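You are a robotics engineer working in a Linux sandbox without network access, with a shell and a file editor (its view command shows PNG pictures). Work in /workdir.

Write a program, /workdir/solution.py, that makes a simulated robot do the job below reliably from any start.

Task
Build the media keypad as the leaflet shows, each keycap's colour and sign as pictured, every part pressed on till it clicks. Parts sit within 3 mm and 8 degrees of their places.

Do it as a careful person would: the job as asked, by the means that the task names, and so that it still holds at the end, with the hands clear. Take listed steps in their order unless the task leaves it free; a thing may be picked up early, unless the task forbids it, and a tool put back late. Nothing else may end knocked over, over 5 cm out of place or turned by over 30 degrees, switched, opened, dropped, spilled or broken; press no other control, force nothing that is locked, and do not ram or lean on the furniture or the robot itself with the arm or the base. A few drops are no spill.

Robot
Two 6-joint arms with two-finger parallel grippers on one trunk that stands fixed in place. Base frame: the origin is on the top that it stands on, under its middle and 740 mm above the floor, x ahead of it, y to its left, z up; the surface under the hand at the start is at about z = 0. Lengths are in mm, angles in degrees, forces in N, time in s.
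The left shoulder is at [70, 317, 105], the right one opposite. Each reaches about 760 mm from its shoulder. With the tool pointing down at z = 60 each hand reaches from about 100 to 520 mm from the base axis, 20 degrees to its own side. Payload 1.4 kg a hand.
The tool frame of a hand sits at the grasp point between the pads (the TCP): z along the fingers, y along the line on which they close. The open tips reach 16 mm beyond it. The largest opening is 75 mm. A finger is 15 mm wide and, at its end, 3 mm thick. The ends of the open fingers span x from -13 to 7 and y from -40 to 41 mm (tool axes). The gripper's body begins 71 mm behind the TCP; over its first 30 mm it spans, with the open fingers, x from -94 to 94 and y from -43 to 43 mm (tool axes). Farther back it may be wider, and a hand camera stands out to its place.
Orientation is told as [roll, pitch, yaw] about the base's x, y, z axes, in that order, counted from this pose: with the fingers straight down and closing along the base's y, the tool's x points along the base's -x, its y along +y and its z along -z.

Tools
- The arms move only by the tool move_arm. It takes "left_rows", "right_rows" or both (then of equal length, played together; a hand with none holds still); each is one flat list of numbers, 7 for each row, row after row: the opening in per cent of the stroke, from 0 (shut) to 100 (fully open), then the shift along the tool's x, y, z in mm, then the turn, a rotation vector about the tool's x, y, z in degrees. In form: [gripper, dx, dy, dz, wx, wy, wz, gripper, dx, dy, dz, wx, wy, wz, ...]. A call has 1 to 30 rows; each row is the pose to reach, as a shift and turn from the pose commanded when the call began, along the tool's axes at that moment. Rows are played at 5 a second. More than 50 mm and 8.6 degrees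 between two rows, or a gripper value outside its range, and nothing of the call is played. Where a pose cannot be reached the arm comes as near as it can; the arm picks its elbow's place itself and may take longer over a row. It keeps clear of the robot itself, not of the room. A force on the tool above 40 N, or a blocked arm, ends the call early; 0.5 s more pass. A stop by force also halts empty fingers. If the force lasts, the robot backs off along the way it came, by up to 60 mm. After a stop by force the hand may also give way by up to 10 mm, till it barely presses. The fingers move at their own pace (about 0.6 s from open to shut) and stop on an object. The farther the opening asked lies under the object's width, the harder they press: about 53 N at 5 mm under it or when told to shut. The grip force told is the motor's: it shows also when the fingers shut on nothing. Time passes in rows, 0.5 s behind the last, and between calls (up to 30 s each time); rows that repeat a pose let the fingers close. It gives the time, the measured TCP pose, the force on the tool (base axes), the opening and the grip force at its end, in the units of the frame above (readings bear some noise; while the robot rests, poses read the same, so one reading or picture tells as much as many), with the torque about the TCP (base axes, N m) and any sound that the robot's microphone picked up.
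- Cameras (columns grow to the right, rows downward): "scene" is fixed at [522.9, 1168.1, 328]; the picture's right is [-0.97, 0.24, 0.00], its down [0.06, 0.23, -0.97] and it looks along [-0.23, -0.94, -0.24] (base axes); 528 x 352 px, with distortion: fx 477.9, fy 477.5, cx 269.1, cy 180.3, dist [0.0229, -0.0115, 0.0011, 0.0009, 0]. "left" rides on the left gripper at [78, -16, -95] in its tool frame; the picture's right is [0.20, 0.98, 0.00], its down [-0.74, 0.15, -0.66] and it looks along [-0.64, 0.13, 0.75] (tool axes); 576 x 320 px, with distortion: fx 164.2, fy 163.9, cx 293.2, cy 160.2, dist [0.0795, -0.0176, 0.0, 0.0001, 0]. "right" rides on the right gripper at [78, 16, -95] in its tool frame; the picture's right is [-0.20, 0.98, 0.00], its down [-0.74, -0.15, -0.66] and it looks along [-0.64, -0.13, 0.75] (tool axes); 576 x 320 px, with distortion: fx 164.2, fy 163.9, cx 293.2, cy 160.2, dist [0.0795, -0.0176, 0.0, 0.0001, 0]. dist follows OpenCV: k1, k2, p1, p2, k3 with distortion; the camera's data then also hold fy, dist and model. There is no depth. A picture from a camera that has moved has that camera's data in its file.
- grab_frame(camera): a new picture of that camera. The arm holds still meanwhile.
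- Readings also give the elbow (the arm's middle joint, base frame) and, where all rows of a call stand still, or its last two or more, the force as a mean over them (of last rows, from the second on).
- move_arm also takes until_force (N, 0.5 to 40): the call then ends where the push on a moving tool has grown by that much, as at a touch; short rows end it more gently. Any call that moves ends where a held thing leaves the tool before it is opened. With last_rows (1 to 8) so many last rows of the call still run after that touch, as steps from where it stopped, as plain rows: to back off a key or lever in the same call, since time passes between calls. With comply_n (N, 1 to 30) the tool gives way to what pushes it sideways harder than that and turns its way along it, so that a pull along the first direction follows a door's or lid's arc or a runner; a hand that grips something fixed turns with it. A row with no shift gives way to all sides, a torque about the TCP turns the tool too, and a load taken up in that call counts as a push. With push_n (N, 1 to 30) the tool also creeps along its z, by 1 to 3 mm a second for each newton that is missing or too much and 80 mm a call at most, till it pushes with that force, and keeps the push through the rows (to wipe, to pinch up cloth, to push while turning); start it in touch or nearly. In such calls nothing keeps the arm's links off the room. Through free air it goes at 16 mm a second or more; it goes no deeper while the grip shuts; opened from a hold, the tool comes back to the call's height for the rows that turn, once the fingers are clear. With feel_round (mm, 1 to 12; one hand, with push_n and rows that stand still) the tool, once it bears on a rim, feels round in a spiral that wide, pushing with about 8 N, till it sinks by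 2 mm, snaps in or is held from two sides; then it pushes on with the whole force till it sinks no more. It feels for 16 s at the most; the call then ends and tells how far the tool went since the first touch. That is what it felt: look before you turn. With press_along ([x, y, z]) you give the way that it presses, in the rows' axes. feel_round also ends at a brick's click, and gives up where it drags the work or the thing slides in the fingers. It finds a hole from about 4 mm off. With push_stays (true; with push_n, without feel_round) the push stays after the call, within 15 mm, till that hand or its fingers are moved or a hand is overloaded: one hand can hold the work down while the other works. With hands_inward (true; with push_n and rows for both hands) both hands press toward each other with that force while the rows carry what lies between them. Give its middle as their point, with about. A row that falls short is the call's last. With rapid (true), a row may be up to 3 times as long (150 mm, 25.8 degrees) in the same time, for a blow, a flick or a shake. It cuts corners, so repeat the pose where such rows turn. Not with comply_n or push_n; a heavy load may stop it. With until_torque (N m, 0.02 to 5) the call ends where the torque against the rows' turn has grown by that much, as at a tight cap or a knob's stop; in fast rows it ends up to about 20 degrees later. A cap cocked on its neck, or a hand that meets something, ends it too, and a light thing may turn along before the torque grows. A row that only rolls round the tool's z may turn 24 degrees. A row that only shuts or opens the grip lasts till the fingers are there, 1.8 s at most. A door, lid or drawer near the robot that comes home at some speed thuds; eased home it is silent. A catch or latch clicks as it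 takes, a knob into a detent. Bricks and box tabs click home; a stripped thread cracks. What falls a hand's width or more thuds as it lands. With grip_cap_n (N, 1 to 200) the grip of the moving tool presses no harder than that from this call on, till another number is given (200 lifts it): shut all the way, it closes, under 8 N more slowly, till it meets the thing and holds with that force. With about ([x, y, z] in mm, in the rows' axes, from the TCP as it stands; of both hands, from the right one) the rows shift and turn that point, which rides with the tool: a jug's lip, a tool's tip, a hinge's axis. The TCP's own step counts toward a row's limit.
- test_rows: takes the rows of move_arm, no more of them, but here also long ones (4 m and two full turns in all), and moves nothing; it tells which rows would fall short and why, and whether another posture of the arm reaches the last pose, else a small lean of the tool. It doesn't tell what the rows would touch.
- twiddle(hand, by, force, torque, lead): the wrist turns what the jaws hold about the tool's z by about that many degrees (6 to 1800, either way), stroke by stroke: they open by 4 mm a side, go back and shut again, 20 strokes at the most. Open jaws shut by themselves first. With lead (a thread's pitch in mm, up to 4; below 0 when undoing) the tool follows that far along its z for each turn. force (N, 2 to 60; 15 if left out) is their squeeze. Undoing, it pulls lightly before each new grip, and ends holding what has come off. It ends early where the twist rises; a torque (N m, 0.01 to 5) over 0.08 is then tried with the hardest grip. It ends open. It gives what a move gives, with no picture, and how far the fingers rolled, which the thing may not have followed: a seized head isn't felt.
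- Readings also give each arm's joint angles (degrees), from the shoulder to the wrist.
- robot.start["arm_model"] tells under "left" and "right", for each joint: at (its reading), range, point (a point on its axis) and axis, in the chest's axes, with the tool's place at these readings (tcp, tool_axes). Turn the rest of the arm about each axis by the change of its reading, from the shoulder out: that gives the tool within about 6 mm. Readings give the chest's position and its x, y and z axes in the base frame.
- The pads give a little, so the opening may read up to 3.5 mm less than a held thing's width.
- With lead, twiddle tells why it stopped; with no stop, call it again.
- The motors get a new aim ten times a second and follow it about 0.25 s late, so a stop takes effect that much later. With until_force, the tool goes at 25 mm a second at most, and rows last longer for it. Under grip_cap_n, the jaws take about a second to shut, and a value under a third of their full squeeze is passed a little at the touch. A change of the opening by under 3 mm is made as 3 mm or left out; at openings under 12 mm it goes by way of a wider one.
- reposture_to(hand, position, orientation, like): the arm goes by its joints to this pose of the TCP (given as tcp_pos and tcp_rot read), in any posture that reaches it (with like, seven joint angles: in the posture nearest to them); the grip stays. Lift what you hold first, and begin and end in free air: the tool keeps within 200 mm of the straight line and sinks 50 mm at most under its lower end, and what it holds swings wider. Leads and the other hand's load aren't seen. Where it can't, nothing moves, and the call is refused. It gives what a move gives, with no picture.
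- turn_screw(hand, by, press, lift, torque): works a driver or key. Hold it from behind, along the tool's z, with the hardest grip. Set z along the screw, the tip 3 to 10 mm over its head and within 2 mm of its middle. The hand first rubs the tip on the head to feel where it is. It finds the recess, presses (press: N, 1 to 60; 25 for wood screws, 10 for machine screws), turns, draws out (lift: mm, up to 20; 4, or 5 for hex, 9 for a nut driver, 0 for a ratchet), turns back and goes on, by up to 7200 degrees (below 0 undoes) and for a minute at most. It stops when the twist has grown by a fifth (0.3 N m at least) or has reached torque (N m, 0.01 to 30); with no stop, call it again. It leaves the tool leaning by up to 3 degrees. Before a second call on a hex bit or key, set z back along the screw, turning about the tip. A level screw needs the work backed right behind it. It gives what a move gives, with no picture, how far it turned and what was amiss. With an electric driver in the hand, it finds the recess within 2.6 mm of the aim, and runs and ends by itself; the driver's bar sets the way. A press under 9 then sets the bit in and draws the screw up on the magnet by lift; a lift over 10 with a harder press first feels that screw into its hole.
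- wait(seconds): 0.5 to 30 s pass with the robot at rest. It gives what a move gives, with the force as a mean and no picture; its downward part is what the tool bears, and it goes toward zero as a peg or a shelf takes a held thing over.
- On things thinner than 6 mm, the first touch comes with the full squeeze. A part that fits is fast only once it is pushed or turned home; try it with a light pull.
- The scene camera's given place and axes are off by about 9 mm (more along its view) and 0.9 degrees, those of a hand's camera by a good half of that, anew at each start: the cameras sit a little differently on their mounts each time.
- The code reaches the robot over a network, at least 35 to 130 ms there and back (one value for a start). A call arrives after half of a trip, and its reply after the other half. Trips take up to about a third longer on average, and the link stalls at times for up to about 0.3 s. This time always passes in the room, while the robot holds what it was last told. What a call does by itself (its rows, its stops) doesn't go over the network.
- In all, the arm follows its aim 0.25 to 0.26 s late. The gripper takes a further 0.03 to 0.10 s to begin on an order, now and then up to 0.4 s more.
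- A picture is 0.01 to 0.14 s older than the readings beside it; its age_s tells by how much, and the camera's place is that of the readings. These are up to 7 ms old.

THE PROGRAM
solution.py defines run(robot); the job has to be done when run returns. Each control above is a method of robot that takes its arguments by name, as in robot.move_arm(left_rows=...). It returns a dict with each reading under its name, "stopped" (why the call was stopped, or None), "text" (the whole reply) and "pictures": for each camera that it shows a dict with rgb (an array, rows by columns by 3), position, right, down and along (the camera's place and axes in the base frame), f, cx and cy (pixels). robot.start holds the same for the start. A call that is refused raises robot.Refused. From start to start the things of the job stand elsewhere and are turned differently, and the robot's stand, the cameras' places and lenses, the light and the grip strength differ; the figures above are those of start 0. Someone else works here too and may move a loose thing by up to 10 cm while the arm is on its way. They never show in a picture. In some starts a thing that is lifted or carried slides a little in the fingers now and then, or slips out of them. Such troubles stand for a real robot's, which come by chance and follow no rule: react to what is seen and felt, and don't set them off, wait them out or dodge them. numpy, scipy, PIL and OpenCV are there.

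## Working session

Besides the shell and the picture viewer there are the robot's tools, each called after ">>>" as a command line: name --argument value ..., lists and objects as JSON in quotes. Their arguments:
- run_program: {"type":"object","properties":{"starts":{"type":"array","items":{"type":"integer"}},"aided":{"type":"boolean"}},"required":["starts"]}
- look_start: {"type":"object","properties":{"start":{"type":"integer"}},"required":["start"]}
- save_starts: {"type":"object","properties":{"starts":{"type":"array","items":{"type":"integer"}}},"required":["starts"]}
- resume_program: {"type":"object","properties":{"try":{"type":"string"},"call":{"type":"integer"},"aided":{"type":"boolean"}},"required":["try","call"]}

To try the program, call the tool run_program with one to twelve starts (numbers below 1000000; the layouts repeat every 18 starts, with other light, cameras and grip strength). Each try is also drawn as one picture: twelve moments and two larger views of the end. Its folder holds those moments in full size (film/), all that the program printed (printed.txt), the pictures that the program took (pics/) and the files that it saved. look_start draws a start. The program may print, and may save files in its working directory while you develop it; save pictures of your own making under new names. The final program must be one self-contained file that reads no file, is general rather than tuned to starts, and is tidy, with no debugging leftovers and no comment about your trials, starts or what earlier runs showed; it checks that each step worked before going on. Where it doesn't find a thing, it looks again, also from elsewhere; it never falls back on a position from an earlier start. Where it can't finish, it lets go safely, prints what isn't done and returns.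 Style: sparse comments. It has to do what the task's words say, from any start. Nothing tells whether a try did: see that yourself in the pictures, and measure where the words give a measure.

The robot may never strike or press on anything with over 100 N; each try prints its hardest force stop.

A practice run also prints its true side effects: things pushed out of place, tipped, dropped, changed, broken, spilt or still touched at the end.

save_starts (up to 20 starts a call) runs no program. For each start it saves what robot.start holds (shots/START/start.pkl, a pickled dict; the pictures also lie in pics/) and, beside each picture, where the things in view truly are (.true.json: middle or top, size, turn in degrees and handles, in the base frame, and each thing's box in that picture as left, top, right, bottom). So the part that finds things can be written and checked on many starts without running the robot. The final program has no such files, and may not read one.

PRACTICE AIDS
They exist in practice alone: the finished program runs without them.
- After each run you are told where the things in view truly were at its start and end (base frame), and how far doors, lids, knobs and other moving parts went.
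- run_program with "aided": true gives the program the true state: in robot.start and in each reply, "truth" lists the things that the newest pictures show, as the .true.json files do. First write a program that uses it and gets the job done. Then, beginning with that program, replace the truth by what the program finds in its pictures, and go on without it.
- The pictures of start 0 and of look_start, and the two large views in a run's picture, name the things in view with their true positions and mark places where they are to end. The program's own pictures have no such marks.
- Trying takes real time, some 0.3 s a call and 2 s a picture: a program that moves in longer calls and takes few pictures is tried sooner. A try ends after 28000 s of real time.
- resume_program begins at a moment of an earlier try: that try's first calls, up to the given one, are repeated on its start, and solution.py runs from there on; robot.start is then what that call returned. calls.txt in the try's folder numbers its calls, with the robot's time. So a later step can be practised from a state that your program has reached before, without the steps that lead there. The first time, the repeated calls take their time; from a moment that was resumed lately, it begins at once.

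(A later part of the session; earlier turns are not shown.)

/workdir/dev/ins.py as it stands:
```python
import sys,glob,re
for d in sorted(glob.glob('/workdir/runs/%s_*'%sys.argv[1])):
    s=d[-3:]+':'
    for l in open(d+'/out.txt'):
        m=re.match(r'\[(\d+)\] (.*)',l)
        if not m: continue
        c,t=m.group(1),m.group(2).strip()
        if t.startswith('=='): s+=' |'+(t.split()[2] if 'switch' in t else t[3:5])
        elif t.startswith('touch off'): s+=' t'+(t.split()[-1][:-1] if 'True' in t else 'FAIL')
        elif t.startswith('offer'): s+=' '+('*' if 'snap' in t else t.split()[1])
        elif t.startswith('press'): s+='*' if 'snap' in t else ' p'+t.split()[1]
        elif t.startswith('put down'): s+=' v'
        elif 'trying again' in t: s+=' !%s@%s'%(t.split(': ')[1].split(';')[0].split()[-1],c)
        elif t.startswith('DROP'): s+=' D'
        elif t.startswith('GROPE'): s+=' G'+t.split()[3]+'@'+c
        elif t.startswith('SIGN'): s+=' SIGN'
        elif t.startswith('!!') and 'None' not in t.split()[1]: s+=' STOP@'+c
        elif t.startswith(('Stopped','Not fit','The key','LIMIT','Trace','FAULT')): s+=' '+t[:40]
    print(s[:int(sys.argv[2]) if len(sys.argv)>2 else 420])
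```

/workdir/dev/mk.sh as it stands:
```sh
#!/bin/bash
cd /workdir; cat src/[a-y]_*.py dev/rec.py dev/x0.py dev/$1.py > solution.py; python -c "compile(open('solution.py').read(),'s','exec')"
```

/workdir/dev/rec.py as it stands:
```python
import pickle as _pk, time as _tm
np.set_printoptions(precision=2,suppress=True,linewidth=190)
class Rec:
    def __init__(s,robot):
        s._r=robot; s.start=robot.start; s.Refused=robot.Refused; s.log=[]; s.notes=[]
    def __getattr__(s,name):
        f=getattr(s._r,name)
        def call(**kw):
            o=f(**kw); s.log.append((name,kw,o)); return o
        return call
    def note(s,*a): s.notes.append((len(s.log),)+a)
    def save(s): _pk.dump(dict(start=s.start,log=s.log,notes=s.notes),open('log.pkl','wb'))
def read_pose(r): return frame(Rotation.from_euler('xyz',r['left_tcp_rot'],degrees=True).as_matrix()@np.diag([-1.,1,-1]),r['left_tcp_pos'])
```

>>> run_program --starts '[349,350,351,352,353,354,355]'

```text
start 349: the program ran to its end; ended at 1047 s after 695 calls; force stops 0; side effects: none; picture: runs/068_start349/film.png
truly, at the start (base frame, mm): keypad case middle [315.0, 311.0, 14.0], turned 165.0 degrees; key switch middle [569.0, 380.0, 8.0], turned 13.0 degrees; key switch middle [524.0, 406.0, 8.0], turned -82.0 degrees; key switch middle [589.0, 439.0, 8.0], turned 79.0 degrees; key switch middle [530.0, 536.0, 14.0], turned -135.0 degrees; key switch middle [558.0, 572.0, 8.0], turned 30.0 degrees; key switch middle [516.0, 594.0, 8.0], turned 93.0 degrees; blue keycap middle [175.0, 174.0, 9.0], turned -147.0 degrees; green keycap middle [241.0, 159.0, 9.0], turned -147.0 degrees; purple keycap middle [135.0, 147.0, 9.0], turned -147.0 degrees; yellow keycap middle [161.0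, 107.0, 9.0], turned -147.0 degrees; red keycap middle [215.0, 200.0, 9.0], turned -147.0 degrees; white keycap middle [201.0, 133.0, 9.0], turned -147.0 degrees; display module middle [381.0, 437.0, 10.0], turned 178.0 degrees; copper knob middle [106.0, 100.0, 12.0], turned -147.0 degrees; switch holder middle [495.0, 467.0, 6.0], turned -135.0 degrees
truly, at the end (base frame, mm): keypad case middle [315.0, 312.0, 14.0], turned 166.0 degrees; key switch middle [314.0, 293.0, 19.0], turned 76.0 degrees; key switch middle [324.0, 329.0, 19.0], turned -14.0 degrees; blue keycap middle [351.0, 283.0, 28.0], turned 165.0 degrees; green keycap middle [333.0, 288.0, 28.0], turned 165.0 degrees; purple keycap middle [314.0, 293.0, 28.0], turned 165.0 degrees; yellow keycap middle [361.0, 320.0, 28.0], turned 164.0 degrees; red keycap middle [342.0, 325.0, 28.0], turned 165.0 degrees; white keycap middle [324.0, 329.0, 28.0], turned 164.0 degrees; display module middle [274.0, 302.0, 20.0], turned 165.0 degrees; copper knob middle [283.0, 341.0, 25.0], turned -134.0 degrees; keycap tray middle [168.0, 140.0, 5.0], turned -147.0 degrees; switch holder middle [497.0, 465.0, 6.0], turned -136.0 degrees; keypad leaflet middle [469.0, 94.0, 133.0], turned -149.0 degrees
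The keypad is built.

start 350: the program ran to its end; ended at 1055 s after 692 calls; force stops 0; side effects: none; picture: runs/068_start350/film.png
truly, at the start (base frame, mm): keypad case middle [388.0, 270.0, 14.0], turned 147.0 degrees; key switch middle [595.0, 526.0, 8.0], turned -141.0 degrees; key switch middle [613.0, 434.0, 8.0], turned 72.0 degrees; key switch middle [522.0, 399.0, 8.0], turned -20.0 degrees; key switch middle [549.0, 568.0, 9.0], turned -45.0 degrees; key switch middle [496.0, 502.0, 14.0], turned -135.0 degrees; key switch middle [470.0, 537.0, 8.0], turned -70.0 degrees; blue keycap middle [168.0, 172.0, 9.0], turned -138.0 degrees; green keycap middle [236.0, 168.0, 9.0], turned -138.0 degrees; purple keycap middle [132.0, 140.0, 9.0], turned -138.0 degrees; yellow keycap middle [164.0, 104.0, 9.0], turned -138.0 degrees; red keycap middle [204.0, 204.0, 9.0], turned -138.0 degrees; white keycap middle [200.0, 136.0, 9.0], turned -138.0 degrees; display module middle [487.0, 359.0, 6.0], turned 72.0 degrees; copper knob middle [111.0, 89.0, 12.0], turned -138.0 degrees; keypad leaflet middle [484.0, 58.0, 133.0], turned -140.0 degrees
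truly, at the end (base frame, mm): keypad case middle [388.0, 270.0, 14.0], turned 148.0 degrees; key switch middle [401.0, 284.0, 19.0], turned 148.0 degrees; key switch middle [381.0, 252.0, 19.0], turned 57.0 degrees; blue keycap middle [413.0, 232.0, 28.0], turned 147.0 degrees; green keycap middle [397.0, 242.0, 28.0], turned 147.0 degrees; purple keycap middle [381.0, 252.0, 28.0], turned 147.0 degrees; yellow keycap middle [434.0, 264.0, 28.0], turned 147.0 degrees; red keycap middle [417.0, 274.0, 28.0], turned 147.0 degrees; white keycap middle [401.0, 284.0, 28.0], turned 148.0 degrees; display module middle [345.0, 274.0, 20.0], turned 149.0 degrees; copper knob middle [367.0, 308.0, 25.0], turned -144.0 degrees; switch holder middle [496.0, 467.0, 6.0], turned -135.0 degrees; keypad leaflet middle [484.0, 58.0, 133.0], turned -140.0 degrees; keycap tray middle [166.0, 138.0, 5.0], turned -138.0 degrees; yellow polishing cloth middle [766.0, 380.0, 18.0], its own corners [[804.0, 313.0, 1.0], [874.0, 362.0, 7.0], [690.0, 423.0, 1.0], [671.0, 297.0, 1.0]], 29% lying open
The keypad is built.

start 351: the program ran to its end; ended at 1014 s after 613 calls; force stops 0; side effects: none; picture: runs/068_start351/film.png
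truly, at the start (base frame, mm): keypad case middle [353.0, 360.0, 14.0], turned 129.0 degrees; key switch middle [586.0, 518.0, 8.0], turned -116.0 degrees; key switch middle [604.0, 433.0, 8.0], turned -32.0 degrees; key switch middle [625.0, 500.0, 8.0], turned -107.0 degrees; key switch middle [469.0, 406.0, 8.0], turned -109.0 degrees; key switch middle [496.0, 382.0, 8.0], turned 135.0 degrees; key switch middle [421.0, 451.0, 8.0], turned 86.0 degrees; blue keycap middle [206.0, 215.0, 9.0], turned -129.0 degrees; green keycap middle [274.0, 222.0, 9.0], turned -129.0 degrees; purple keycap middle [176.0, 178.0, 9.0], turned -129.0 degrees; yellow keycap middle [213.0, 148.0, 9.0], turned -129.0 degrees; red keycap middle [237.0, 252.0, 9.0], turned -129.0 degrees; white keycap middle [244.0, 185.0, 9.0], turned -129.0 degrees; display module middle [500.0, 497.0, 14.0], turned -121.0 degrees; copper knob middle [163.0, 124.0, 12.0], turned -129.0 degrees; keycap tray middle [210.0, 181.0, 5.0], turned -129.0 degrees
truly, at the end (base frame, mm): keypad case middle [353.0, 360.0, 14.0], turned 129.0 degrees; key switch middle [382.0, 354.0, 19.0], turned 130.0 degrees; key switch middle [394.0, 340.0, 19.0], turned -140.0 degrees; key switch middle [370.0, 369.0, 19.0], turned -141.0 degrees; key switch middle [341.0, 345.0, 19.0], turned 129.0 degrees; blue keycap middle [365.0, 316.0, 28.0], turned 129.0 degrees; green keycap middle [353.0, 330.0, 28.0], turned 129.0 degrees; purple keycap middle [341.0, 345.0, 28.0], turned 128.0 degrees; yellow keycap middle [394.0, 340.0, 28.0], turned 128.0 degrees; red keycap middle [382.0, 354.0, 28.0], turned 129.0 degrees; white keycap middle [370.0, 369.0, 28.0], turned 129.0 degrees; display module middle [313.0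, 376.0, 20.0], turned 129.0 degrees; copper knob middle [344.0, 402.0, 25.0], turned -86.0 degrees; switch holder middle [534.0, 560.0, 6.0], turned -121.0 degrees; keycap tray middle [210.0, 181.0, 5.0], turned -129.0 degrees; keypad leaflet middle [524.0, 124.0, 133.0], turned -128.0 degrees
white keycap: it is not where it was; trying again
The keypad is built.

start 352: the program ran to its end; ended at 1062 s after 636 calls; force stops 0; side effects: none; picture: runs/068_start352/film.png
truly, at the start (base frame, mm): keypad case middle [310.0, 305.0, 14.0], turned 58.0 degrees; key switch middle [523.0, 409.0, 9.0], turned 115.0 degrees; key switch middle [576.0, 416.0, 8.0], turned -81.0 degrees; key switch middle [496.0, 434.0, 14.0], turned -135.0 degrees; key switch middle [530.0, 536.0, 14.0], turned -135.0 degrees; key switch middle [383.0, 450.0, 8.0], turned -150.0 degrees; key switch middle [430.0, 362.0, 8.0], turned -105.0 degrees; blue keycap middle [177.0, 176.0, 9.0], turned -130.0 degrees; green keycap middle [245.0, 181.0, 9.0], turned -130.0 degrees; purple keycap middle [146.0, 139.0, 9.0], turned -130.0 degrees; yellow keycap middle [182.0, 108.0, 9.0], turned -130.0 degrees; red keycap middle [208.0, 213.0, 9.0], turned -130.0 degrees; white keycap middle [214.0, 145.0, 9.0], turned -130.0 degrees; display module middle [579.0, 544.0, 9.0], turned 72.0 degrees; copper knob middle [132.0, 86.0, 12.0], turned -130.0 degrees; keypad leaflet middle [462.0, 0.0, 133.0], turned -137.0 degrees
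truly, at the end (base frame, mm): keypad case middle [309.0, 304.0, 14.0], turned 58.0 degrees; key switch middle [303.0, 259.0, 19.0], turned 149.0 degrees; key switch middle [313.0, 275.0, 19.0], turned -32.0 degrees; key switch middle [323.0, 291.0, 19.0], turned -122.0 degrees; blue keycap middle [271.0, 279.0, 28.0], turned 58.0 degrees; green keycap middle [281.0, 295.0, 28.0], turned 58.0 degrees; purple keycap middle [291.0, 311.0, 28.0], turned 57.0 degrees; yellow keycap middle [303.0, 259.0, 28.0], turned 58.0 degrees; red keycap middle [313.0, 275.0, 28.0], turned 58.0 degrees; white keycap middle [323.0, 291.0, 28.0], turned 57.0 degrees; display module middle [313.0, 347.0, 19.0], turned 57.0 degrees; copper knob middle [347.0, 326.0, 25.0], turned -104.0 degrees; switch holder middle [495.0, 463.0, 6.0], turned -135.0 degrees; keycap tray middle [180.0, 142.0, 5.0], turned -130.0 degrees; keypad leaflet middle [462.0, 0.0, 133.0], turned -137.0 degrees; yellow polishing cloth middle [766.0, 380.0, 18.0], its own corners [[804.0, 313.0, 1.0], [874.0, 362.0, 7.0], [690.0, 423.0, 1.0], [671.0, 297.0, 1.0]], 29% lying open
switch 6: it slipped out; trying again
The keypad is built.

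start 353: the program ran to its end; ended at 1040 s after 691 calls; force stops 0; side effects: none; picture: runs/068_start353/film.png
truly, at the start (base frame, mm): keypad case middle [386.0, 308.0, 14.0], turned -94.0 degrees; key switch middle [639.0, 525.0, 8.0], turned 156.0 degrees; key switch middle [620.0, 458.0, 8.0], turned -77.0 degrees; key switch middle [577.0, 414.0, 8.0], turned 1.0 degrees; key switch middle [517.0, 585.0, 8.0], turned 158.0 degrees; key switch middle [447.0, 515.0, 8.0], turned 81.0 degrees; key switch middle [467.0, 403.0, 8.0], turned -44.0 degrees; blue keycap middle [184.0, 231.0, 9.0], turned -131.0 degrees; green keycap middle [252.0, 235.0, 9.0], turned -131.0 degrees; purple keycap middle [153.0, 194.0, 9.0], turned -131.0 degrees; yellow keycap middle [189.0, 163.0, 9.0], turned -131.0 degrees; red keycap middle [216.0, 267.0, 9.0], turned -131.0 degrees; white keycap middle [220.0, 199.0, 9.0], turned -131.0 degrees; display module middle [402.0, 456.0, 6.0], turned -60.0 degrees; copper knob middle [138.0, 141.0, 12.0], turned -131.0 degrees; switch holder middle [530.0, 502.0, 6.0], turned -135.0 degrees
truly, at the end (base frame, mm): keypad case middle [387.0, 308.0, 14.0], turned -94.0 degrees; key switch middle [369.0, 314.0, 19.0], turned -94.0 degrees; key switch middle [370.0, 333.0, 19.0], turned -4.0 degrees; key switch middle [407.0, 311.0, 19.0], turned -5.0 degrees; key switch middle [372.0, 352.0, 19.0], turned 176.0 degrees; key switch middle [408.0, 330.0, 19.0], turned 86.0 degrees; key switch middle [410.0, 349.0, 19.0], turned -3.0 degrees; blue keycap middle [410.0, 349.0, 28.0], turned -93.0 degrees; green keycap middle [408.0, 330.0, 28.0], turned -93.0 degrees; purple keycap middle [407.0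, 311.0, 28.0], turned -94.0 degrees; yellow keycap middle [372.0, 352.0, 28.0], turned -94.0 degrees; red keycap middle [370.0, 333.0, 28.0], turned -96.0 degrees; white keycap middle [369.0, 314.0, 28.0], turned -95.0 degrees; display module middle [404.0, 269.0, 19.0], turned -94.0 degrees; copper knob middle [364.0, 272.0, 25.0], turned -140.0 degrees; keycap tray middle [186.0, 197.0, 5.0], turned -131.0 degrees
switch 2: no click was heard; trying again
The keypad is built.

start 354: the program ran to its end; ended at 977 s after 639 calls; force stops 0; side effects: none; picture: runs/068_start354/film.png
truly, at the start (base frame, mm): keypad case middle [390.0, 297.0, 14.0], turned -43.0 degrees; key switch middle [606.0, 482.0, 8.0], turned 6.0 degrees; key switch middle [568.0, 407.0, 8.0], turned -165.0 degrees; key switch middle [513.0, 398.0, 8.0], turned 64.0 degrees; key switch middle [402.0, 468.0, 8.0], turned -146.0 degrees; key switch middle [375.0, 443.0, 8.0], turned -155.0 degrees; key switch middle [516.0, 579.0, 8.0], turned 154.0 degrees; blue keycap middle [156.0, 198.0, 9.0], turned -133.0 degrees; green keycap middle [224.0, 201.0, 9.0], turned -133.0 degrees; yellow keycap middle [159.0, 130.0, 9.0], turned -133.0 degrees; red keycap middle [189.0, 233.0, 9.0], turned -133.0 degrees; white keycap middle [192.0, 165.0, 9.0], turned -133.0 degrees; display module middle [449.0, 500.0, 11.0], turned -11.0 degrees; copper knob middle [108.0, 110.0, 12.0], turned -133.0 degrees; keypad leaflet middle [455.0, 65.0, 133.0], turned -127.0 degrees; switch holder middle [495.0, 467.0, 6.0], turned -135.0 degrees
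truly, at the end (base frame, mm): keypad case middle [392.0, 298.0, 14.0], turned -44.0 degrees; key switch middle [376.0, 287.0, 19.0], turned -44.0 degrees; key switch middle [349.0, 313.0, 19.0], turned 46.0 degrees; key switch middle [362.0, 300.0, 19.0], turned 45.0 degrees; key switch middle [389.0, 327.0, 19.0], turned 45.0 degrees; key switch middle [375.0, 341.0, 19.0], turned 45.0 degrees; key switch middle [402.0, 314.0, 19.0], turned 45.0 degrees; blue keycap middle [375.0, 341.0, 28.0], turned -44.0 degrees; green keycap middle [389.0, 327.0, 28.0], turned -44.0 degrees; purple keycap middle [402.0, 314.0, 28.0], turned -45.0 degrees; yellow keycap middle [349.0, 313.0, 28.0], turned -45.0 degrees; red keycap middle [362.0, 300.0, 28.0], turned -44.0 degrees; white keycap middle [376.0, 287.0, 28.0], turned -43.0 degrees; display module middle [433.0, 285.0, 19.0], turned -45.0 degrees; copper knob middle [405.0, 257.0, 25.0], turned -97.0 degrees; keypad leaflet middle [455.0, 65.0, 133.0], turned -127.0 degrees
The keypad is built.

start 355: the program ran to its end; ended at 1198 s after 764 calls; force stops 0; side effects: none; picture: runs/068_start355/film.png
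truly, at the start (base frame, mm): keypad case middle [292.0, 302.0, 14.0], turned -24.0 degrees; key switch middle [618.0, 446.0, 8.0], turned 127.0 degrees; key switch middle [517.0, 391.0, 8.0], turned 48.0 degrees; key switch middle [641.0, 473.0, 8.0], turned -106.0 degrees; key switch middle [471.0, 355.0, 8.0], turned -159.0 degrees; key switch middle [566.0, 557.0, 8.0], turned 73.0 degrees; key switch middle [509.0, 574.0, 8.0], turned -163.0 degrees; blue keycap middle [137.0, 195.0, 9.0], turned -136.0 degrees; green keycap middle [205.0, 194.0, 9.0], turned -136.0 degrees; purple keycap middle [103.0, 162.0, 9.0], turned -136.0 degrees; yellow keycap middle [136.0, 127.0, 9.0], turned -136.0 degrees; red keycap middle [172.0, 229.0, 9.0], turned -136.0 degrees; white keycap middle [171.0, 161.0, 9.0], turned -136.0 degrees; display module middle [420.0, 370.0, 6.0], turned -120.0 degrees; copper knob middle [84.0, 110.0, 12.0], turned -136.0 degrees; switch holder middle [495.0, 467.0, 6.0], turned -135.0 degrees
truly, at the end (base frame, mm): keypad case middle [292.0, 301.0, 14.0], turned -23.0 degrees; key switch middle [278.0, 328.0, 19.0], turned -112.0 degrees; key switch middle [261.0, 335.0, 19.0], turned -114.0 degrees; key switch middle [296.0, 321.0, 19.0], turned 67.0 degrees; blue keycap middle [261.0, 335.0, 28.0], turned -22.0 degrees; green keycap middle [278.0, 328.0, 28.0], turned -23.0 degrees; purple keycap middle [296.0, 321.0, 28.0], turned -23.0 degrees; yellow keycap middle [246.0, 300.0, 28.0], turned -23.0 degrees; red keycap middle [263.0, 293.0, 28.0], turned -23.0 degrees; white keycap middle [281.0, 286.0, 28.0], turned -23.0 degrees; display module middle [335.0, 305.0, 20.0], turned -22.0 degrees; copper knob middle [319.0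, 268.0, 25.0], turned -133.0 degrees; keycap tray middle [139.0, 164.0, 5.0], turned -136.0 degrees; keypad leaflet middle [531.0, 110.0, 133.0], turned -127.0 degrees; switch holder middle [495.0, 467.0, 6.0], turned -135.0 degrees
blue keycap: the arm did not get there; trying again
The keypad is built.
```

```bash
cd /workdir
bash dev/mk.sh f1 && cat dev/f1.py
```

```text
def work(job): job.work()
```

>>> run_program --starts '[355,356,357,358,359,360,361,362]' --aided true

```text
start 355: the program ran to its end; ended at 1169 s after 709 calls; force stops 0; side effects: none; picture: runs/069_start355/film.png
truly, at the start (base frame, mm): keypad case middle [292.0, 302.0, 14.0], turned -24.0 degrees; key switch middle [618.0, 446.0, 8.0], turned 127.0 degrees; key switch middle [517.0, 391.0, 8.0], turned 48.0 degrees; key switch middle [641.0, 473.0, 8.0], turned -106.0 degrees; key switch middle [471.0, 355.0, 8.0], turned -159.0 degrees; key switch middle [566.0, 557.0, 8.0], turned 73.0 degrees; key switch middle [509.0, 574.0, 8.0], turned -163.0 degrees; blue keycap middle [137.0, 195.0, 9.0], turned -136.0 degrees; green keycap middle [205.0, 194.0, 9.0], turned -136.0 degrees; purple keycap middle [103.0, 162.0, 9.0], turned -136.0 degrees; yellow keycap middle [136.0, 127.0, 9.0], turned -136.0 degrees; red keycap middle [172.0, 229.0, 9.0], turned -136.0 degrees; white keycap middle [171.0, 161.0, 9.0], turned -136.0 degrees; display module middle [420.0, 370.0, 6.0], turned -120.0 degrees; copper knob middle [84.0, 110.0, 12.0], turned -136.0 degrees; switch holder middle [495.0, 467.0, 6.0], turned -135.0 degrees
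truly, at the end (base frame, mm): keypad case middle [293.0, 302.0, 14.0], turned -24.0 degrees; key switch middle [279.0, 329.0, 19.0], turned -24.0 degrees; key switch middle [262.0, 336.0, 19.0], turned -115.0 degrees; key switch middle [297.0, 321.0, 19.0], turned 66.0 degrees; blue keycap middle [262.0, 336.0, 28.0], turned -24.0 degrees; green keycap middle [279.0, 329.0, 28.0], turned -23.0 degrees; purple keycap middle [297.0, 321.0, 28.0], turned -24.0 degrees; yellow keycap middle [246.0, 302.0, 28.0], turned -25.0 degrees; red keycap middle [264.0, 294.0, 28.0], turned -24.0 degrees; white keycap middle [281.0, 286.0, 28.0], turned -24.0 degrees; display module middle [336.0, 305.0, 20.0], turned -23.0 degrees; copper knob middle [319.0, 268.0, 25.0], turned -132.0 degrees; keycap tray middle [136.0, 163.0, 5.0], turned -136.0 degrees; keypad leaflet middle [537.0, 108.0, 133.0], turned -126.0 degrees; switch holder middle [495.0, 466.0, 6.0], turned -135.0 degrees

start 356: the program ran to its end; ended at 1116 s after 668 calls; force stops 0; side effects: none; picture: runs/069_start356/film.png
truly, at the start (base frame, mm): keypad case middle [341.0, 358.0, 14.0], turned -37.0 degrees; key switch middle [644.0, 429.0, 8.0], turned 112.0 degrees; key switch middle [605.0, 461.0, 8.0], turned 2.0 degrees; key switch middle [532.0, 470.0, 14.0], turned -135.0 degrees; key switch middle [461.0, 518.0, 8.0], turned 39.0 degrees; key switch middle [498.0, 561.0, 8.0], turned -95.0 degrees; key switch middle [511.0, 388.0, 8.0], turned 44.0 degrees; blue keycap middle [172.0, 225.0, 9.0], turned -132.0 degrees; green keycap middle [240.0, 228.0, 9.0], turned -132.0 degrees; purple keycap middle [140.0, 189.0, 9.0], turned -132.0 degrees; yellow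 keycap middle [176.0, 157.0, 9.0], turned -132.0 degrees; red keycap middle [205.0, 260.0, 9.0], turned -132.0 degrees; white keycap middle [208.0, 192.0, 9.0], turned -132.0 degrees; display module middle [568.0, 634.0, 6.0], turned 131.0 degrees; copper knob middle [124.0, 136.0, 12.0], turned -132.0 degrees; keycap tray middle [174.0, 191.0, 5.0], turned -132.0 degrees
truly, at the end (base frame, mm): keypad case middle [341.0, 358.0, 14.0], turned -38.0 degrees; key switch middle [326.0, 346.0, 19.0], turned 52.0 degrees; key switch middle [311.0, 358.0, 19.0], turned -38.0 degrees; key switch middle [350.0, 376.0, 19.0], turned 52.0 degrees; key switch middle [320.0, 399.0, 19.0], turned -37.0 degrees; key switch middle [296.0, 369.0, 19.0], turned -128.0 degrees; key switch middle [335.0, 388.0, 19.0], turned 52.0 degrees; blue keycap middle [320.0, 399.0, 28.0], turned -39.0 degrees; green keycap middle [335.0, 388.0, 28.0], turned -38.0 degrees; purple keycap middle [350.0, 376.0, 28.0], turned -39.0 degrees; yellow keycap middle [296.0, 369.0, 28.0], turned -40.0 degrees; red keycap middle [311.0, 358.0, 28.0], turned -38.0 degrees; white keycap middle [326.0, 346.0, 28.0], turned -39.0 degrees; display module middle [384.0, 351.0, 20.0], turned -37.0 degrees; copper knob middle [359.0, 319.0, 25.0], turned -168.0 degrees; keycap tray middle [174.0, 191.0, 5.0], turned -132.0 degrees

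start 357: the program ran to its end; ended at 1128 s after 681 calls; force stops 0; side effects: none; picture: runs/069_start357/film.png
truly, at the start (base frame, mm): keypad case middle [375.0, 267.0, 14.0], turned -7.0 degrees; key switch middle [594.0, 443.0, 8.0], turned -104.0 degrees; key switch middle [577.0, 376.0, 8.0], turned 165.0 degrees; key switch middle [616.0, 497.0, 8.0], turned -16.0 degrees; key switch middle [528.0, 589.0, 8.0], turned 108.0 degrees; key switch middle [484.0, 370.0, 8.0], turned 33.0 degrees; key switch middle [443.0, 504.0, 8.0], turned 101.0 degrees; blue keycap middle [143.0, 173.0, 9.0], turned -130.0 degrees; green keycap middle [211.0, 179.0, 9.0], turned -130.0 degrees; purple keycap middle [113.0, 136.0, 9.0], turned -130.0 degrees; yellow keycap middle [150.0, 105.0, 9.0], turned -130.0 degrees; red keycap middle [174.0, 210.0, 9.0], turned -130.0 degrees; white keycap middle [180.0, 142.0, 9.0], turned -130.0 degrees; display module middle [373.0, 448.0, 6.0], turned -83.0 degrees; copper knob middle [99.0, 82.0, 12.0], turned -130.0 degrees; keypad leaflet middle [488.0, 28.0, 133.0], turned -132.0 degrees
truly, at the end (base frame, mm): keypad case middle [376.0, 268.0, 14.0], turned -8.0 degrees; key switch middle [356.0, 291.0, 19.0], turned -7.0 degrees; key switch middle [375.0, 288.0, 19.0], turned -98.0 degrees; key switch middle [338.0, 293.0, 19.0], turned -8.0 degrees; blue keycap middle [338.0, 293.0, 28.0], turned -7.0 degrees; green keycap middle [356.0, 291.0, 28.0], turned -8.0 degrees; purple keycap middle [375.0, 288.0, 28.0], turned -8.0 degrees; yellow keycap middle [332.0, 256.0, 28.0], turned -8.0 degrees; red keycap middle [351.0, 253.0, 28.0], turned -9.0 degrees; white keycap middle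 [370.0, 250.0, 28.0], turned -9.0 degrees; display module middle [417.0, 283.0, 19.0], turned -8.0 degrees; copper knob middle [411.0, 243.0, 25.0], turned -98.0 degrees; keypad leaflet middle [488.0, 28.0, 133.0], turned -132.0 degrees; switch holder middle [497.0, 467.0, 6.0], turned -136.0 degrees; keycap tray middle [146.0, 140.0, 5.0], turned -129.0 degrees; yellow polishing cloth middle [766.0, 380.0, 18.0], its own corners [[804.0, 313.0, 1.0], [874.0, 362.0, 7.0], [690.0, 423.0, 1.0], [671.0, 297.0, 1.0]], 29% lying open

start 358: the program ran to its end; ended at 966 s after 602 calls; force stops 0; side effects: none; picture: runs/069_start358/film.png
truly, at the start (base frame, mm): keypad case middle [304.0, 298.0, 14.0], turned 39.0 degrees; key switch middle [595.0, 423.0, 8.0], turned -90.0 degrees; key switch middle [589.0, 593.0, 8.0], turned -112.0 degrees; key switch middle [559.0, 385.0, 8.0], turned 58.0 degrees; key switch middle [389.0, 412.0, 8.0], turned -88.0 degrees; key switch middle [417.0, 382.0, 8.0], turned 146.0 degrees; key switch middle [481.0, 356.0, 8.0], turned -151.0 degrees; blue keycap middle [149.0, 196.0, 9.0], turned -131.0 degrees; green keycap middle [217.0, 201.0, 9.0], turned -131.0 degrees; purple keycap middle [117.0, 160.0, 9.0], turned -131.0 degrees; yellow keycap middle [153.0, 129.0, 9.0], turned -131.0 degrees; red keycap middle [181.0, 232.0, 9.0], turned -131.0 degrees; white keycap middle [185.0, 165.0, 9.0], turned -131.0 degrees; display module middle [444.0, 416.0, 14.0], turned -135.0 degrees; copper knob middle [102.0, 107.0, 12.0], turned -131.0 degrees; switch holder middle [495.0, 467.0, 6.0], turned -135.0 degrees
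truly, at the end (base frame, mm): keypad case middle [303.0, 298.0, 14.0], turned 39.0 degrees; key switch middle [297.0, 269.0, 19.0], turned -51.0 degrees; key switch middle [312.0, 281.0, 19.0], turned -50.0 degrees; key switch middle [283.0, 257.0, 19.0], turned 129.0 degrees; key switch middle [288.0, 310.0, 19.0], turned 130.0 degrees; blue keycap middle [259.0, 286.0, 28.0], turned 39.0 degrees; green keycap middle [273.0, 298.0, 28.0], turned 40.0 degrees; purple keycap middle [288.0, 310.0, 28.0], turned 40.0 degrees; yellow keycap middle [283.0, 257.0, 28.0], turned 38.0 degrees; red keycap middle [297.0, 269.0, 28.0], turned 39.0 degrees; white keycap middle [312.0, 281.0, 28.0], turned 39.0 degrees; display module middle [320.0, 338.0, 19.0], turned 38.0 degrees; copper knob middle [345.0, 307.0, 25.0], turned -127.0 degrees; switch holder middle [499.0, 467.0, 6.0], turned -135.0 degrees; keycap tray middle [151.0, 163.0, 5.0], turned -131.0 degrees; keypad leaflet middle [479.0, -12.0, 133.0], turned -134.0 degrees

start 359: the program ran to its end; ended at 1145 s after 676 calls; force stops 0; side effects: none; picture: runs/069_start359/film.png
truly, at the start (base frame, mm): keypad case middle [367.0, 319.0, 14.0], turned -87.0 degrees; key switch middle [621.0, 452.0, 8.0], turned -111.0 degrees; key switch middle [673.0, 498.0, 8.0], turned 43.0 degrees; key switch middle [617.0, 497.0, 8.0], turned -39.0 degrees; key switch middle [544.0, 611.0, 8.0], turned 108.0 degrees; key switch middle [467.0, 531.0, 8.0], turned 169.0 degrees; key switch middle [533.0, 422.0, 9.0], turned 132.0 degrees; blue keycap middle [175.0, 209.0, 9.0], turned -133.0 degrees; green keycap middle [243.0, 211.0, 9.0], turned -133.0 degrees; purple keycap middle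 [143.0, 174.0, 9.0], turned -133.0 degrees; yellow keycap middle [178.0, 141.0, 9.0], turned -133.0 degrees; red keycap middle [208.0, 244.0, 9.0], turned -133.0 degrees; white keycap middle [211.0, 176.0, 9.0], turned -133.0 degrees; display module middle [449.0, 421.0, 9.0], turned -125.0 degrees; copper knob middle [126.0, 121.0, 12.0], turned -133.0 degrees; keycap tray middle [177.0, 175.0, 5.0], turned -133.0 degrees
truly, at the end (base frame, mm): keypad case middle [368.0, 319.0, 14.0], turned -88.0 degrees; key switch middle [347.0, 361.0, 19.0], turned -88.0 degrees; key switch middle [348.0, 342.0, 19.0], turned 2.0 degrees; key switch middle [386.0, 343.0, 19.0], turned -178.0 degrees; key switch middle [385.0, 362.0, 19.0], turned -177.0 degrees; key switch middle [349.0, 323.0, 19.0], turned -88.0 degrees; blue keycap middle [385.0, 362.0, 28.0], turned -88.0 degrees; green keycap middle [386.0, 343.0, 28.0], turned -89.0 degrees; purple keycap middle [387.0, 324.0, 28.0], turned -89.0 degrees; yellow keycap middle [347.0, 361.0, 28.0], turned -88.0 degrees; red keycap middle [348.0, 342.0, 28.0], turned -89.0 degrees; white keycap middle [349.0, 323.0, 28.0], turned -88.0 degrees; display module middle [389.0, 282.0, 19.0], turned -88.0 degrees; copper knob middle [349.0, 281.0, 25.0], turned -144.0 degrees; keycap tray middle [177.0, 175.0, 5.0], turned -133.0 degrees; keypad leaflet middle [547.0, 119.0, 133.0], turned -130.0 degrees

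start 360: the program ran to its end; ended at 1030 s after 640 calls; force stops 0; side effects: none; picture: runs/069_start360/film.png
truly, at the start (base frame, mm): keypad case middle [353.0, 346.0, 14.0], turned -33.0 degrees; key switch middle [571.0, 353.0, 8.0], turned 78.0 degrees; key switch middle [542.0, 387.0, 8.0], turned 105.0 degrees; key switch middle [605.0, 435.0, 8.0], turned -139.0 degrees; key switch middle [525.0, 589.0, 8.0], turned 51.0 degrees; key switch middle [492.0, 561.0, 8.0], turned 102.0 degrees; key switch middle [478.0, 353.0, 8.0], turned -20.0 degrees; blue keycap middle [154.0, 168.0, 9.0], turned -128.0 degrees; green keycap middle [221.0, 176.0, 9.0], turned -128.0 degrees; purple keycap middle [124.0, 130.0, 9.0], turned -128.0 degrees; yellow keycap middle [162.0, 100.0, 9.0], turned -128.0 degrees; red keycap middle [183.0, 206.0, 9.0], turned -128.0 degrees; white keycap middle [192.0, 138.0, 9.0], turned -128.0 degrees; display module middle [374.0, 455.0, 10.0], turned 66.0 degrees; copper knob middle [112.0, 76.0, 12.0], turned -128.0 degrees; switch holder middle [495.0, 467.0, 6.0], turned -135.0 degrees
truly, at the end (base frame, mm): keypad case middle [353.0, 346.0, 14.0], turned -34.0 degrees; key switch middle [307.0, 353.0, 19.0], turned -33.0 degrees; key switch middle [344.0, 375.0, 19.0], turned 57.0 degrees; key switch middle [339.0, 332.0, 19.0], turned 146.0 degrees; key switch middle [323.0, 343.0, 19.0], turned -125.0 degrees; key switch middle [360.0, 364.0, 19.0], turned 57.0 degrees; key switch middle [328.0, 385.0, 19.0], turned -34.0 degrees; blue keycap middle [328.0, 385.0, 28.0], turned -34.0 degrees; green keycap middle [344.0, 375.0, 28.0], turned -34.0 degrees; purple keycap middle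 [360.0, 364.0, 28.0], turned -34.0 degrees; yellow keycap middle [307.0, 353.0, 28.0], turned -34.0 degrees; red keycap middle [323.0, 343.0, 28.0], turned -34.0 degrees; white keycap middle [339.0, 332.0, 28.0], turned -34.0 degrees; display module middle [396.0, 342.0, 19.0], turned -33.0 degrees; copper knob middle [373.0, 308.0, 25.0], turned -112.0 degrees; switch holder middle [495.0, 466.0, 6.0], turned -135.0 degrees

start 361: the program ran to its end; ended at 985 s after 497 calls; force stops 0; side effects: none; picture: runs/069_start361/film.png
truly, at the start (base frame, mm): keypad case middle [388.0, 297.0, 14.0], turned 105.0 degrees; key switch middle [597.0, 411.0, 8.0], turned 98.0 degrees; key switch middle [552.0, 433.0, 8.0], turned -30.0 degrees; key switch middle [582.0, 460.0, 8.0], turned 105.0 degrees; key switch middle [558.0, 572.0, 14.0], turned -144.0 degrees; key switch middle [501.0, 374.0, 8.0], turned -177.0 degrees; key switch middle [480.0, 515.0, 14.0], turned -144.0 degrees; blue keycap middle [192.0, 200.0, 9.0], turned -119.0 degrees; green keycap middle [257.0, 219.0, 9.0], turned -119.0 degrees; purple keycap middle [169.0, 158.0, 9.0], turned -119.0 degrees; yellow keycap middle [211.0, 135.0, 9.0], turned -119.0 degrees; red keycap middle [215.0, 242.0, 9.0], turned -119.0 degrees; white keycap middle [234.0, 177.0, 9.0], turned -119.0 degrees; display module middle [406.0, 448.0, 10.0], turned 93.0 degrees; copper knob middle [166.0, 102.0, 12.0], turned -119.0 degrees; switch holder middle [512.0, 509.0, 6.0], turned -144.0 degrees
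truly, at the end (base frame, mm): keypad case middle [450.0, 314.0, 14.0], turned 121.0 degrees; key switch middle [597.0, 411.0, 8.0], turned 98.0 degrees; key switch middle [436.0, 301.0, 19.0], turned -149.0 degrees; key switch middle [332.0, 437.0, 8.0], turned -2.0 degrees; key switch middle [558.0, 572.0, 14.0], turned -144.0 degrees; key switch middle [455.0, 268.0, 19.0], turned 121.0 degrees; key switch middle [445.0, 284.0, 19.0], turned 30.0 degrees; blue keycap middle [192.0, 200.0, 9.0], turned -119.0 degrees; green keycap middle [257.0, 219.0, 9.0], turned -119.0 degrees; purple keycap middle [169.0, 158.0, 9.0], turned -119.0 degrees; red keycap middle [215.0, 242.0, 9.0], turned -119.0 degrees; display module middle [406.0, 448.0, 10.0], turned 93.0 degrees; switch holder middle [513.0, 509.0, 6.0], turned -144.0 degrees; keycap tray middle [202.0, 167.0, 5.0], turned -119.0 degrees; keypad leaflet middle [527.0, 92.0, 133.0], turned -121.0 degrees

start 362: the program ran to its end; ended at 1139 s after 685 calls; force stops 0; side effects: none; picture: runs/069_start362/film.png
truly, at the start (base frame, mm): keypad case middle [306.0, 279.0, 14.0], turned -62.0 degrees; key switch middle [593.0, 529.0, 10.0], turned 90.0 degrees; key switch middle [552.0, 367.0, 8.0], turned -100.0 degrees; key switch middle [646.0, 482.0, 8.0], turned 175.0 degrees; key switch middle [522.0, 588.0, 8.0], turned -16.0 degrees; key switch middle [466.0, 549.0, 8.0], turned -47.0 degrees; key switch middle [377.0, 445.0, 8.0], turned 166.0 degrees; blue keycap middle [160.0, 180.0, 9.0], turned -139.0 degrees; green keycap middle [228.0, 176.0, 9.0], turned -139.0 degrees; purple keycap middle [124.0, 149.0, 9.0], turned -139.0 degrees; yellow keycap middle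 [155.0, 113.0, 9.0], turned -139.0 degrees; red keycap middle [196.0, 212.0, 9.0], turned -139.0 degrees; white keycap middle [191.0, 144.0, 9.0], turned -139.0 degrees; display module middle [425.0, 495.0, 6.0], turned 136.0 degrees; copper knob middle [102.0, 98.0, 12.0], turned -139.0 degrees; switch holder middle [495.0, 467.0, 6.0], turned -135.0 degrees
truly, at the end (base frame, mm): keypad case middle [306.0, 279.0, 14.0], turned -62.0 degrees; key switch middle [278.0, 291.0, 19.0], turned -63.0 degrees; key switch middle [321.0, 292.0, 19.0], turned 116.0 degrees; key switch middle [270.0, 308.0, 19.0], turned 117.0 degrees; key switch middle [287.0, 274.0, 19.0], turned -152.0 degrees; key switch middle [312.0, 309.0, 19.0], turned 28.0 degrees; key switch middle [303.0, 325.0, 19.0], turned 116.0 degrees; blue keycap middle [303.0, 325.0, 28.0], turned -63.0 degrees; green keycap middle [312.0, 309.0, 28.0], turned -63.0 degrees; purple keycap middle [321.0, 292.0, 28.0], turned -63.0 degrees; yellow keycap middle [270.0, 308.0, 28.0], turned -62.0 degrees; red keycap middle [278.0, 291.0, 28.0], turned -62.0 degrees; white keycap middle [287.0, 274.0, 28.0], turned -64.0 degrees; display module middle [341.0, 255.0, 19.0], turned -61.0 degrees; copper knob middle [306.0, 236.0, 25.0], turned -144.0 degrees; keypad leaflet middle [459.0, 100.0, 133.0], turned -127.0 degrees
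```

```bash
cd /workdir; python dev/ins.py 069 700; head -c 5000 runs/069_start361/out.txt | cut -c1-200
```

```text
355: |1 t-1.5 1.4* |2 t-0.8 1.5* |3 v t-1.2 0.8* |4 v t-1.5 0.6* |5 v t-1.6 1.6* |6 v t-1.1 0.9* |bl v t-0.1 * |gr t-0.9 * |pu v t0.3 * |ye t0.2 * |re v t-0.3 * |wh t-0.3 * |di v t-1.0 * |kn t-2.2 * The keypad is built.
356: |1 STOP@30 v t-0.2 5.6 0.6* |2 t0.1 2.0* |3 t-0.3 1.0* |4 v t-0.2 0.7* |5 v t-0.7 1.3* |6 v t-0.3 1.5* |bl t-0.1 * |gr t0.1 * |pu v t0.1 * |ye t0.8 3.7 * |re t0.3 * |wh t-0.3 * |di v t-0.1 * |kn t-1.8 * The keypad is built.
357: |1 v t0.2 0.7* |2 !something@83 v t-0.4 0.9* |3 v t0.1 0.5* |4 t-0.5 1.9* |5 v t-0.4 1.2* |6 t-1.1 2.3* |bl t-0.8 * |gr t0.3 * |pu t0.4 * |ye t0.6 * |re t0.8 * |wh t0.2 * |di t-0.3 * |kn t-1.4 * The keypad is built.
358: |1 v t0.7 0.7* |2 t-0.2 0.9* |3 t0.7 2.4* |4 v t1.3 2.6* |5 v t0.7 1.5* |6 v t-0.1 1.0* |bl t0.2 * |gr t0.5 * |pu t-0.2 * |ye t-0.2 * |re t1.2 * |wh t0.1 * |di t0.3 * |kn t0.9 * The keypad is built.
359: |1 t-0.9 3.1* |2 v !something@93 v t-1.0 1.1* |3 v t-0.2 0.8* |4 v t0.0 1.0* |5 v t0.3 0.6* |6 t0.2 0.7* |bl t0.5 * |gr t0.3 * |pu t-0.5 * |ye t0.2 * |re t1.1 * |wh t-0.1 * |di v t-0.0 * |kn t-0.5 10.1 * The keypad is built.
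360: |1 t-0.9 1.3* |2 t1.3 2.1* |3 v t-1.1 1.6* |4 v t-0.3 0.5* |5 v t0.2 0.8* |6 v t-1.0 1.0* |bl t0.1 * |gr t0.1 * |pu t0.1 * |ye t-0.7 * |re t0.2 * |wh t-0.3 * |di v t-1.2 * |kn t-1.8 * The keypad is built.
361: |1 t-2.0 2.6* |2 t-2.0 0.7* |3 v t-1.1 0.9* |4 v v v v v v v STOP@320 !out@320 !something@333 v v v STOP@420 !out@420 v v v v Stopped: the switch 4 could not be fitte Not fitted: switch 4, switch 5, switch 6
362: |1 t-0.7 5.7 2.4* |2 v t0.2 0.8* |3 v t0.1 0.9* |4 !something@194 v t0.7 0.8* |5 v t0.4 1.1* |6 v t0.2 1.1* |bl t0.0 * |gr t0.2 * |pu t0.1 * |ye t0.7 * |re t0.8 * |wh t0.3 * |di v t0.2 * |kn t-0.9 * The keypad is built.
[4] found case [453 310 129]
[4] agreed 1 of 1 ['[6 6]']
[6] agreed 2 of 2 ['[17 17]']
[8] agreed 3 of 3 ['[5 5]']
[10] agreed 4 of 4 ['[6 6]']
[12] found holder [498 518 39]
[12] agreed 1 of 1 ['[6 6 5 5]']
[14] agreed 2 of 2 ['[3 3 4 4]']
[16] agreed 3 of 3 ['[4 4 5 5]']
[18] found tray [196 170 62]
[18] survey {'case': '[439 325 123]', 'holder': '[498 522 -142]', 'tray': '[196 170 62]', 'leaflet': '[520 109 -120]'} [('pur', '[160 164]', 0.9), ('yel', '[203 142]', 0.9), ('blu', '[182 207]', 0.8),
[18] == switch 1 t 47 cpu 34
[21]   examine [487.8 387.2 8.1] y3 t0 m0.69 fl(0, False) lean0 moved 2.4 key sw[501 374 8] y-177 t0;
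[21]   grasp c1.0 p14 sk0 o25 cov22 drop 4.1 r437
[26]   feel -0.4 F3
[28]   grip err [-0.9 0.6 0.5] dz -0.2
[30]    hold step [-1.2 0.4 0.3] [0.0 0.1 -0.1] at [3.9 0.5 15.7] w 14.6 sure True
[33]    track case [-0.6 -0.2 0.1 -0.1] c 0.05
[33]    hold step [0.4 -0.2 -0.1] [-0.1 0.1 0.1] at [4.3 0.3 15.6] w 14.6 sure True
[35]      settled part [0.3 -8.1 7.8] t0 F1
[36]      sink part [0.6 -7.7 4.1] t1 F3
[37]   touch off True [1.4 -0.4 -2.0]
[39]    track case [-0.3 0.3 0.0 -0.1] c 0.05
[39]    hold step [0.4 -0.3 -0.1] [-0.1 0.1 -0.1] at [5.6 -0.2 13.6] w 14.6 sure True
[42]      settled part [-0.5 -0.8 9.6] t0 F-0
[43]      sink part [-0.0 0.1 2.2] t1 F3
[43]   offer 2.6 
[44]      eased part [0.1 0.2 3.1] t2 F-1
[48]      settled tip [-0.7 0.0 6.4] F-1
[49]      sink tip [-0.5 0.5 -0.6] F4
[49]   feel -0.8 F4
[50]    !! None snap F [-0.6 0.5 13.2] w 0.0
[50]      push 20 tip [-0.6 0.2 -3.5] F13
[52]      eased tip [1.0 2.4 -1.9] F1
[52]   press True snap
[53] == switch 2 t 115 cpu 40
[58]    track holder [1.3 2.4 0.0 0.2] c 0.05
[58]   examine [467.1 529.0 14.0] y37 t0 m0.67 fl(12.0, True) lean0 moved 1.8 key sw[480 515 14] y-144 t0;
[58]   grasp c4.5 p0 sk0 o25 cov13 drop 0.5 r466
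[64]   feel 0.3 F8
[69]   grip err [-0.4 -0.4 0.0] dz -0.0
[71]    hold step [-1.5 0.4 -0.0] [0.1 0.1 -0.8] at [0.6 0.4 18.8] w 14.6 sure True
[75]    track case [1.3 0.4 -0.0 0.1] c 0.05
[75]    hold step [0.1 0.1 -0.0] [-0.1 0.1 0.3] at [0.8 0.5 18.8] w 14.6 sure True
[80]      unsettled part [-0.9 -8.0 8.6] t2 F0
[81]      settled part [-0.8 -8.9 8.7] t2 F0
[82]      sink part [-0.2 -8.5 4.0] t2 F3
[83]      sink part [-0.1 -8.5 3.7] t2 F4
[84]   touch off True [1.4 -0.4 -2.0]
[86]    track case [-0.1 0.7 0.0 0.0] c 0.05
[86]    hold step [0.1 0.0 -0.0] [-0.1 0.2 0.3] at [2.1 0.0 16.8] w 14.6 sure True
[90]      unsettled part [-0.4 0.2 7.6] t0 F-0
[92]      settled part [-0.4 -0.7 9.8] t0 F1
[93]      sink part [0.1 0.3 0.3] t1 F4
[93]   offer 0.7 
[94]      eased part [0.7 1.1 0.9] t1 F-0
[99]      settled tip [0.0 -0.2 4.6] F-0
[100]      sink tip [0.7 0.4 -0.1] F4
[100]   feel -0.4 F4
[101]    !! None snap F [0.7 -1.3 12.9] w 0.0
[101]      push 20 tip [1.3 -0.7 -3.3] F13
[103]      eased tip [3.0 0.8 -1.5] F1
[103]   press True snap
[104] == switch 3 t 191 cpu 47
[110]    track holder [0.8 -1.2 0.0 0.0] c 0.06
[110]   examine [541.2 447.7 8.4] y62 t0 m0.74 fl(0, False) lean0 moved 1.5 key sw[552 433 8] y-30 t0;
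[110]   grasp c2.3 p14 sk0 o25 cov22 drop 4.5 r503
[120]   feel -0.2 F5
[130]   grip err [2.1 2.3 4.7] dz -5.0
[133]    hold step [1.9 -0.2 -0.4] [0.0 0.1 -0.1] at [4.4 -0.1 10.5] w 14.8 sure True
[134]   put down at [320 450] tilt hand 14 part 0
[139]   feel 1.0 F8
[145]   examine [319.4 450.9 8.1] y31 t0 m0.68 fl(0, False) lean0 moved 1.0 key sw[332 440 8] y-61 t0;
[145]   grasp c0.4 p0 sk0 o25 cov28 drop 5.6 r302
[148]   feel 0.5 F6
[151]   grip err [-1.2 0.5 -0.2] dz 0.2
[153]    hold step [-1.5 0.0 -0.0] [-0.1 -0.0 0.8] at [1.7 -0.0 16.5] w 14.6 sure True
[156]    track case [0.1 -0.8 -0.4 -0.1] c 0.08
[156]    hold step [0.3 0.2 -0.0] [0.0 0.1 0.0] at [2.0 0.1 16.4] w 14.6 sure True
[158]      settled part [0.8 -8.5 8.0] t0 F0
[159]      sink part [0.6 -9.0 4.7] t1 F3
[160]      sink part [0.5 -9.1 4.6] t1 F4
[161]   touch off True [0.8 -0.2 -1.1]
[163]    track case [0.2 -0.2 0.0 0.1] c 0.06
[163]    hold step [0.4 0.2 -0.0] [0.0 0.3 -0.0] at [2.9 -0.1 15.3] w 14.6 sure True
[165]      settled part [-0.5 -0.7 9.5] t1 F-1
[166]      sink part [-0.0 0.1 1.0] t2 F3
[167]      sink part [-0.0 0.1 0.7] t2 F3
[168]      sink part [-0.1 0.0 0.7] t2 F3
[168]   offer 0.9 
[169]      eased part [0.2 0.3 1.0] t3 F1
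[176]      settled tip [-0.4 -0.9 5.2] F1
[177]      sink tip [-0.2 -0.9 0.0] F3
[178]      sink tip [-0.3 -0.8 -0.2] F4
[178]   feel -0.5 F4
[179]    !! None snap F [1.0 -1.1 13.4] w 0.0
[179]      push 20 tip [0.2 -1.9 -3.5] F13
[181]      eased tip [0.7 -1.2 -1.3] F3
[181]   press True snap
[182] == switch 4 t 323 cpu 62
[185]    track holder [-3.3 -2.7 0.0 -0.7] c 0.03
[185]   examine [566.1 472.5 8.1] y16 
```

```bash
cd /workdir && awk '{if (match($0,/^\[([0-9]+)\]/)) {n=substr($0,2,RLENGTH-2)+0; if(n>=182&&n<=260) print substr($0,1,170)}}' runs/069_start361/out.txt
```

```text
[182] == switch 4 t 323 cpu 62
[185]    track holder [-3.3 -2.7 0.0 -0.7] c 0.03
[185]   examine [566.1 472.5 8.1] y16 t0 m0.72 fl(0, False) lean0 moved 6.1 key sw[582 460 8] y105 t0;
[185]   grasp c8.0 p40 sk0 o25 cov24 drop 2.0 r530
[189]   feel -0.0 F7
[193]   grip err [0.2 -0.1 -0.1] dz -0.1
[195]    hold step [-0.8 0.2 0.7] [-0.0 0.1 -0.2] at [7.3 0.2 14.3] w 14.6 sure True
[196]   put down at [322 484] tilt hand 39 part 1
[199]   feel 0.4 F3
[205]   examine [331.7 488.4 8.2] y35 t0 m0.69 fl(0, False) lean0 moved 10.8 key sw[345 477 8] y123 t0;
[209]   examine [331.7 488.0 8.2] y34 t0 m0.71 fl(0, False) lean0 moved 0.4 key sw[345 477 8] y123 t0;
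[209]   grasp c6.3 p0 sk0 o25 cov28 drop 5.7 r332
[213]   feel 0.6 F6
[215]   grip err [1.0 0.2 -0.4] dz 0.4
[217]    hold step [-0.9 -0.2 -0.0] [-0.1 -0.0 0.8] at [0.2 -0.2 16.6] w 14.6 sure True
[218]   put down at [322 484] tilt hand 0 part 0
[221]   feel 0.1 F6
[228]   examine [320.4 481.4 8.3] y34 t0 m0.75 fl(0, False) lean0 moved 2.7 key sw[334 471 8] y123 t0;
[228]   grasp c6.3 p0 sk0 o25 cov28 drop 5.8 r317
[234]   feel 0.7 F6
[236]   grip err [-0.9 0.1 -0.1] dz 0.1
[238]    hold step [-1.5 0.2 0.0] [0.0 0.2 -0.3] at [2.0 0.1 16.1] w 14.6 sure True
[239]   put down at [322 483] tilt hand 0 part 2
[242]   feel 0.1 F6
[249]   examine [321.7 484.3 8.3] y-24 t0 m0.77 fl(0, False) lean0 moved 0.9 key sw[335 474 8] y-116 t0;
[249]   grasp c6.3 p0 sk0 o25 cov28 drop 5.8 r321
[253]   feel 0.8 F6
[255]   grip err [0.4 0.2 0.1] dz -0.1
[257]    hold step [-0.9 -0.1 -0.0] [-0.1 0.0 0.8] at [0.2 -0.2 16.2] w 14.8 sure True
[258]   put down at [322 484] tilt hand 0 part 0
```

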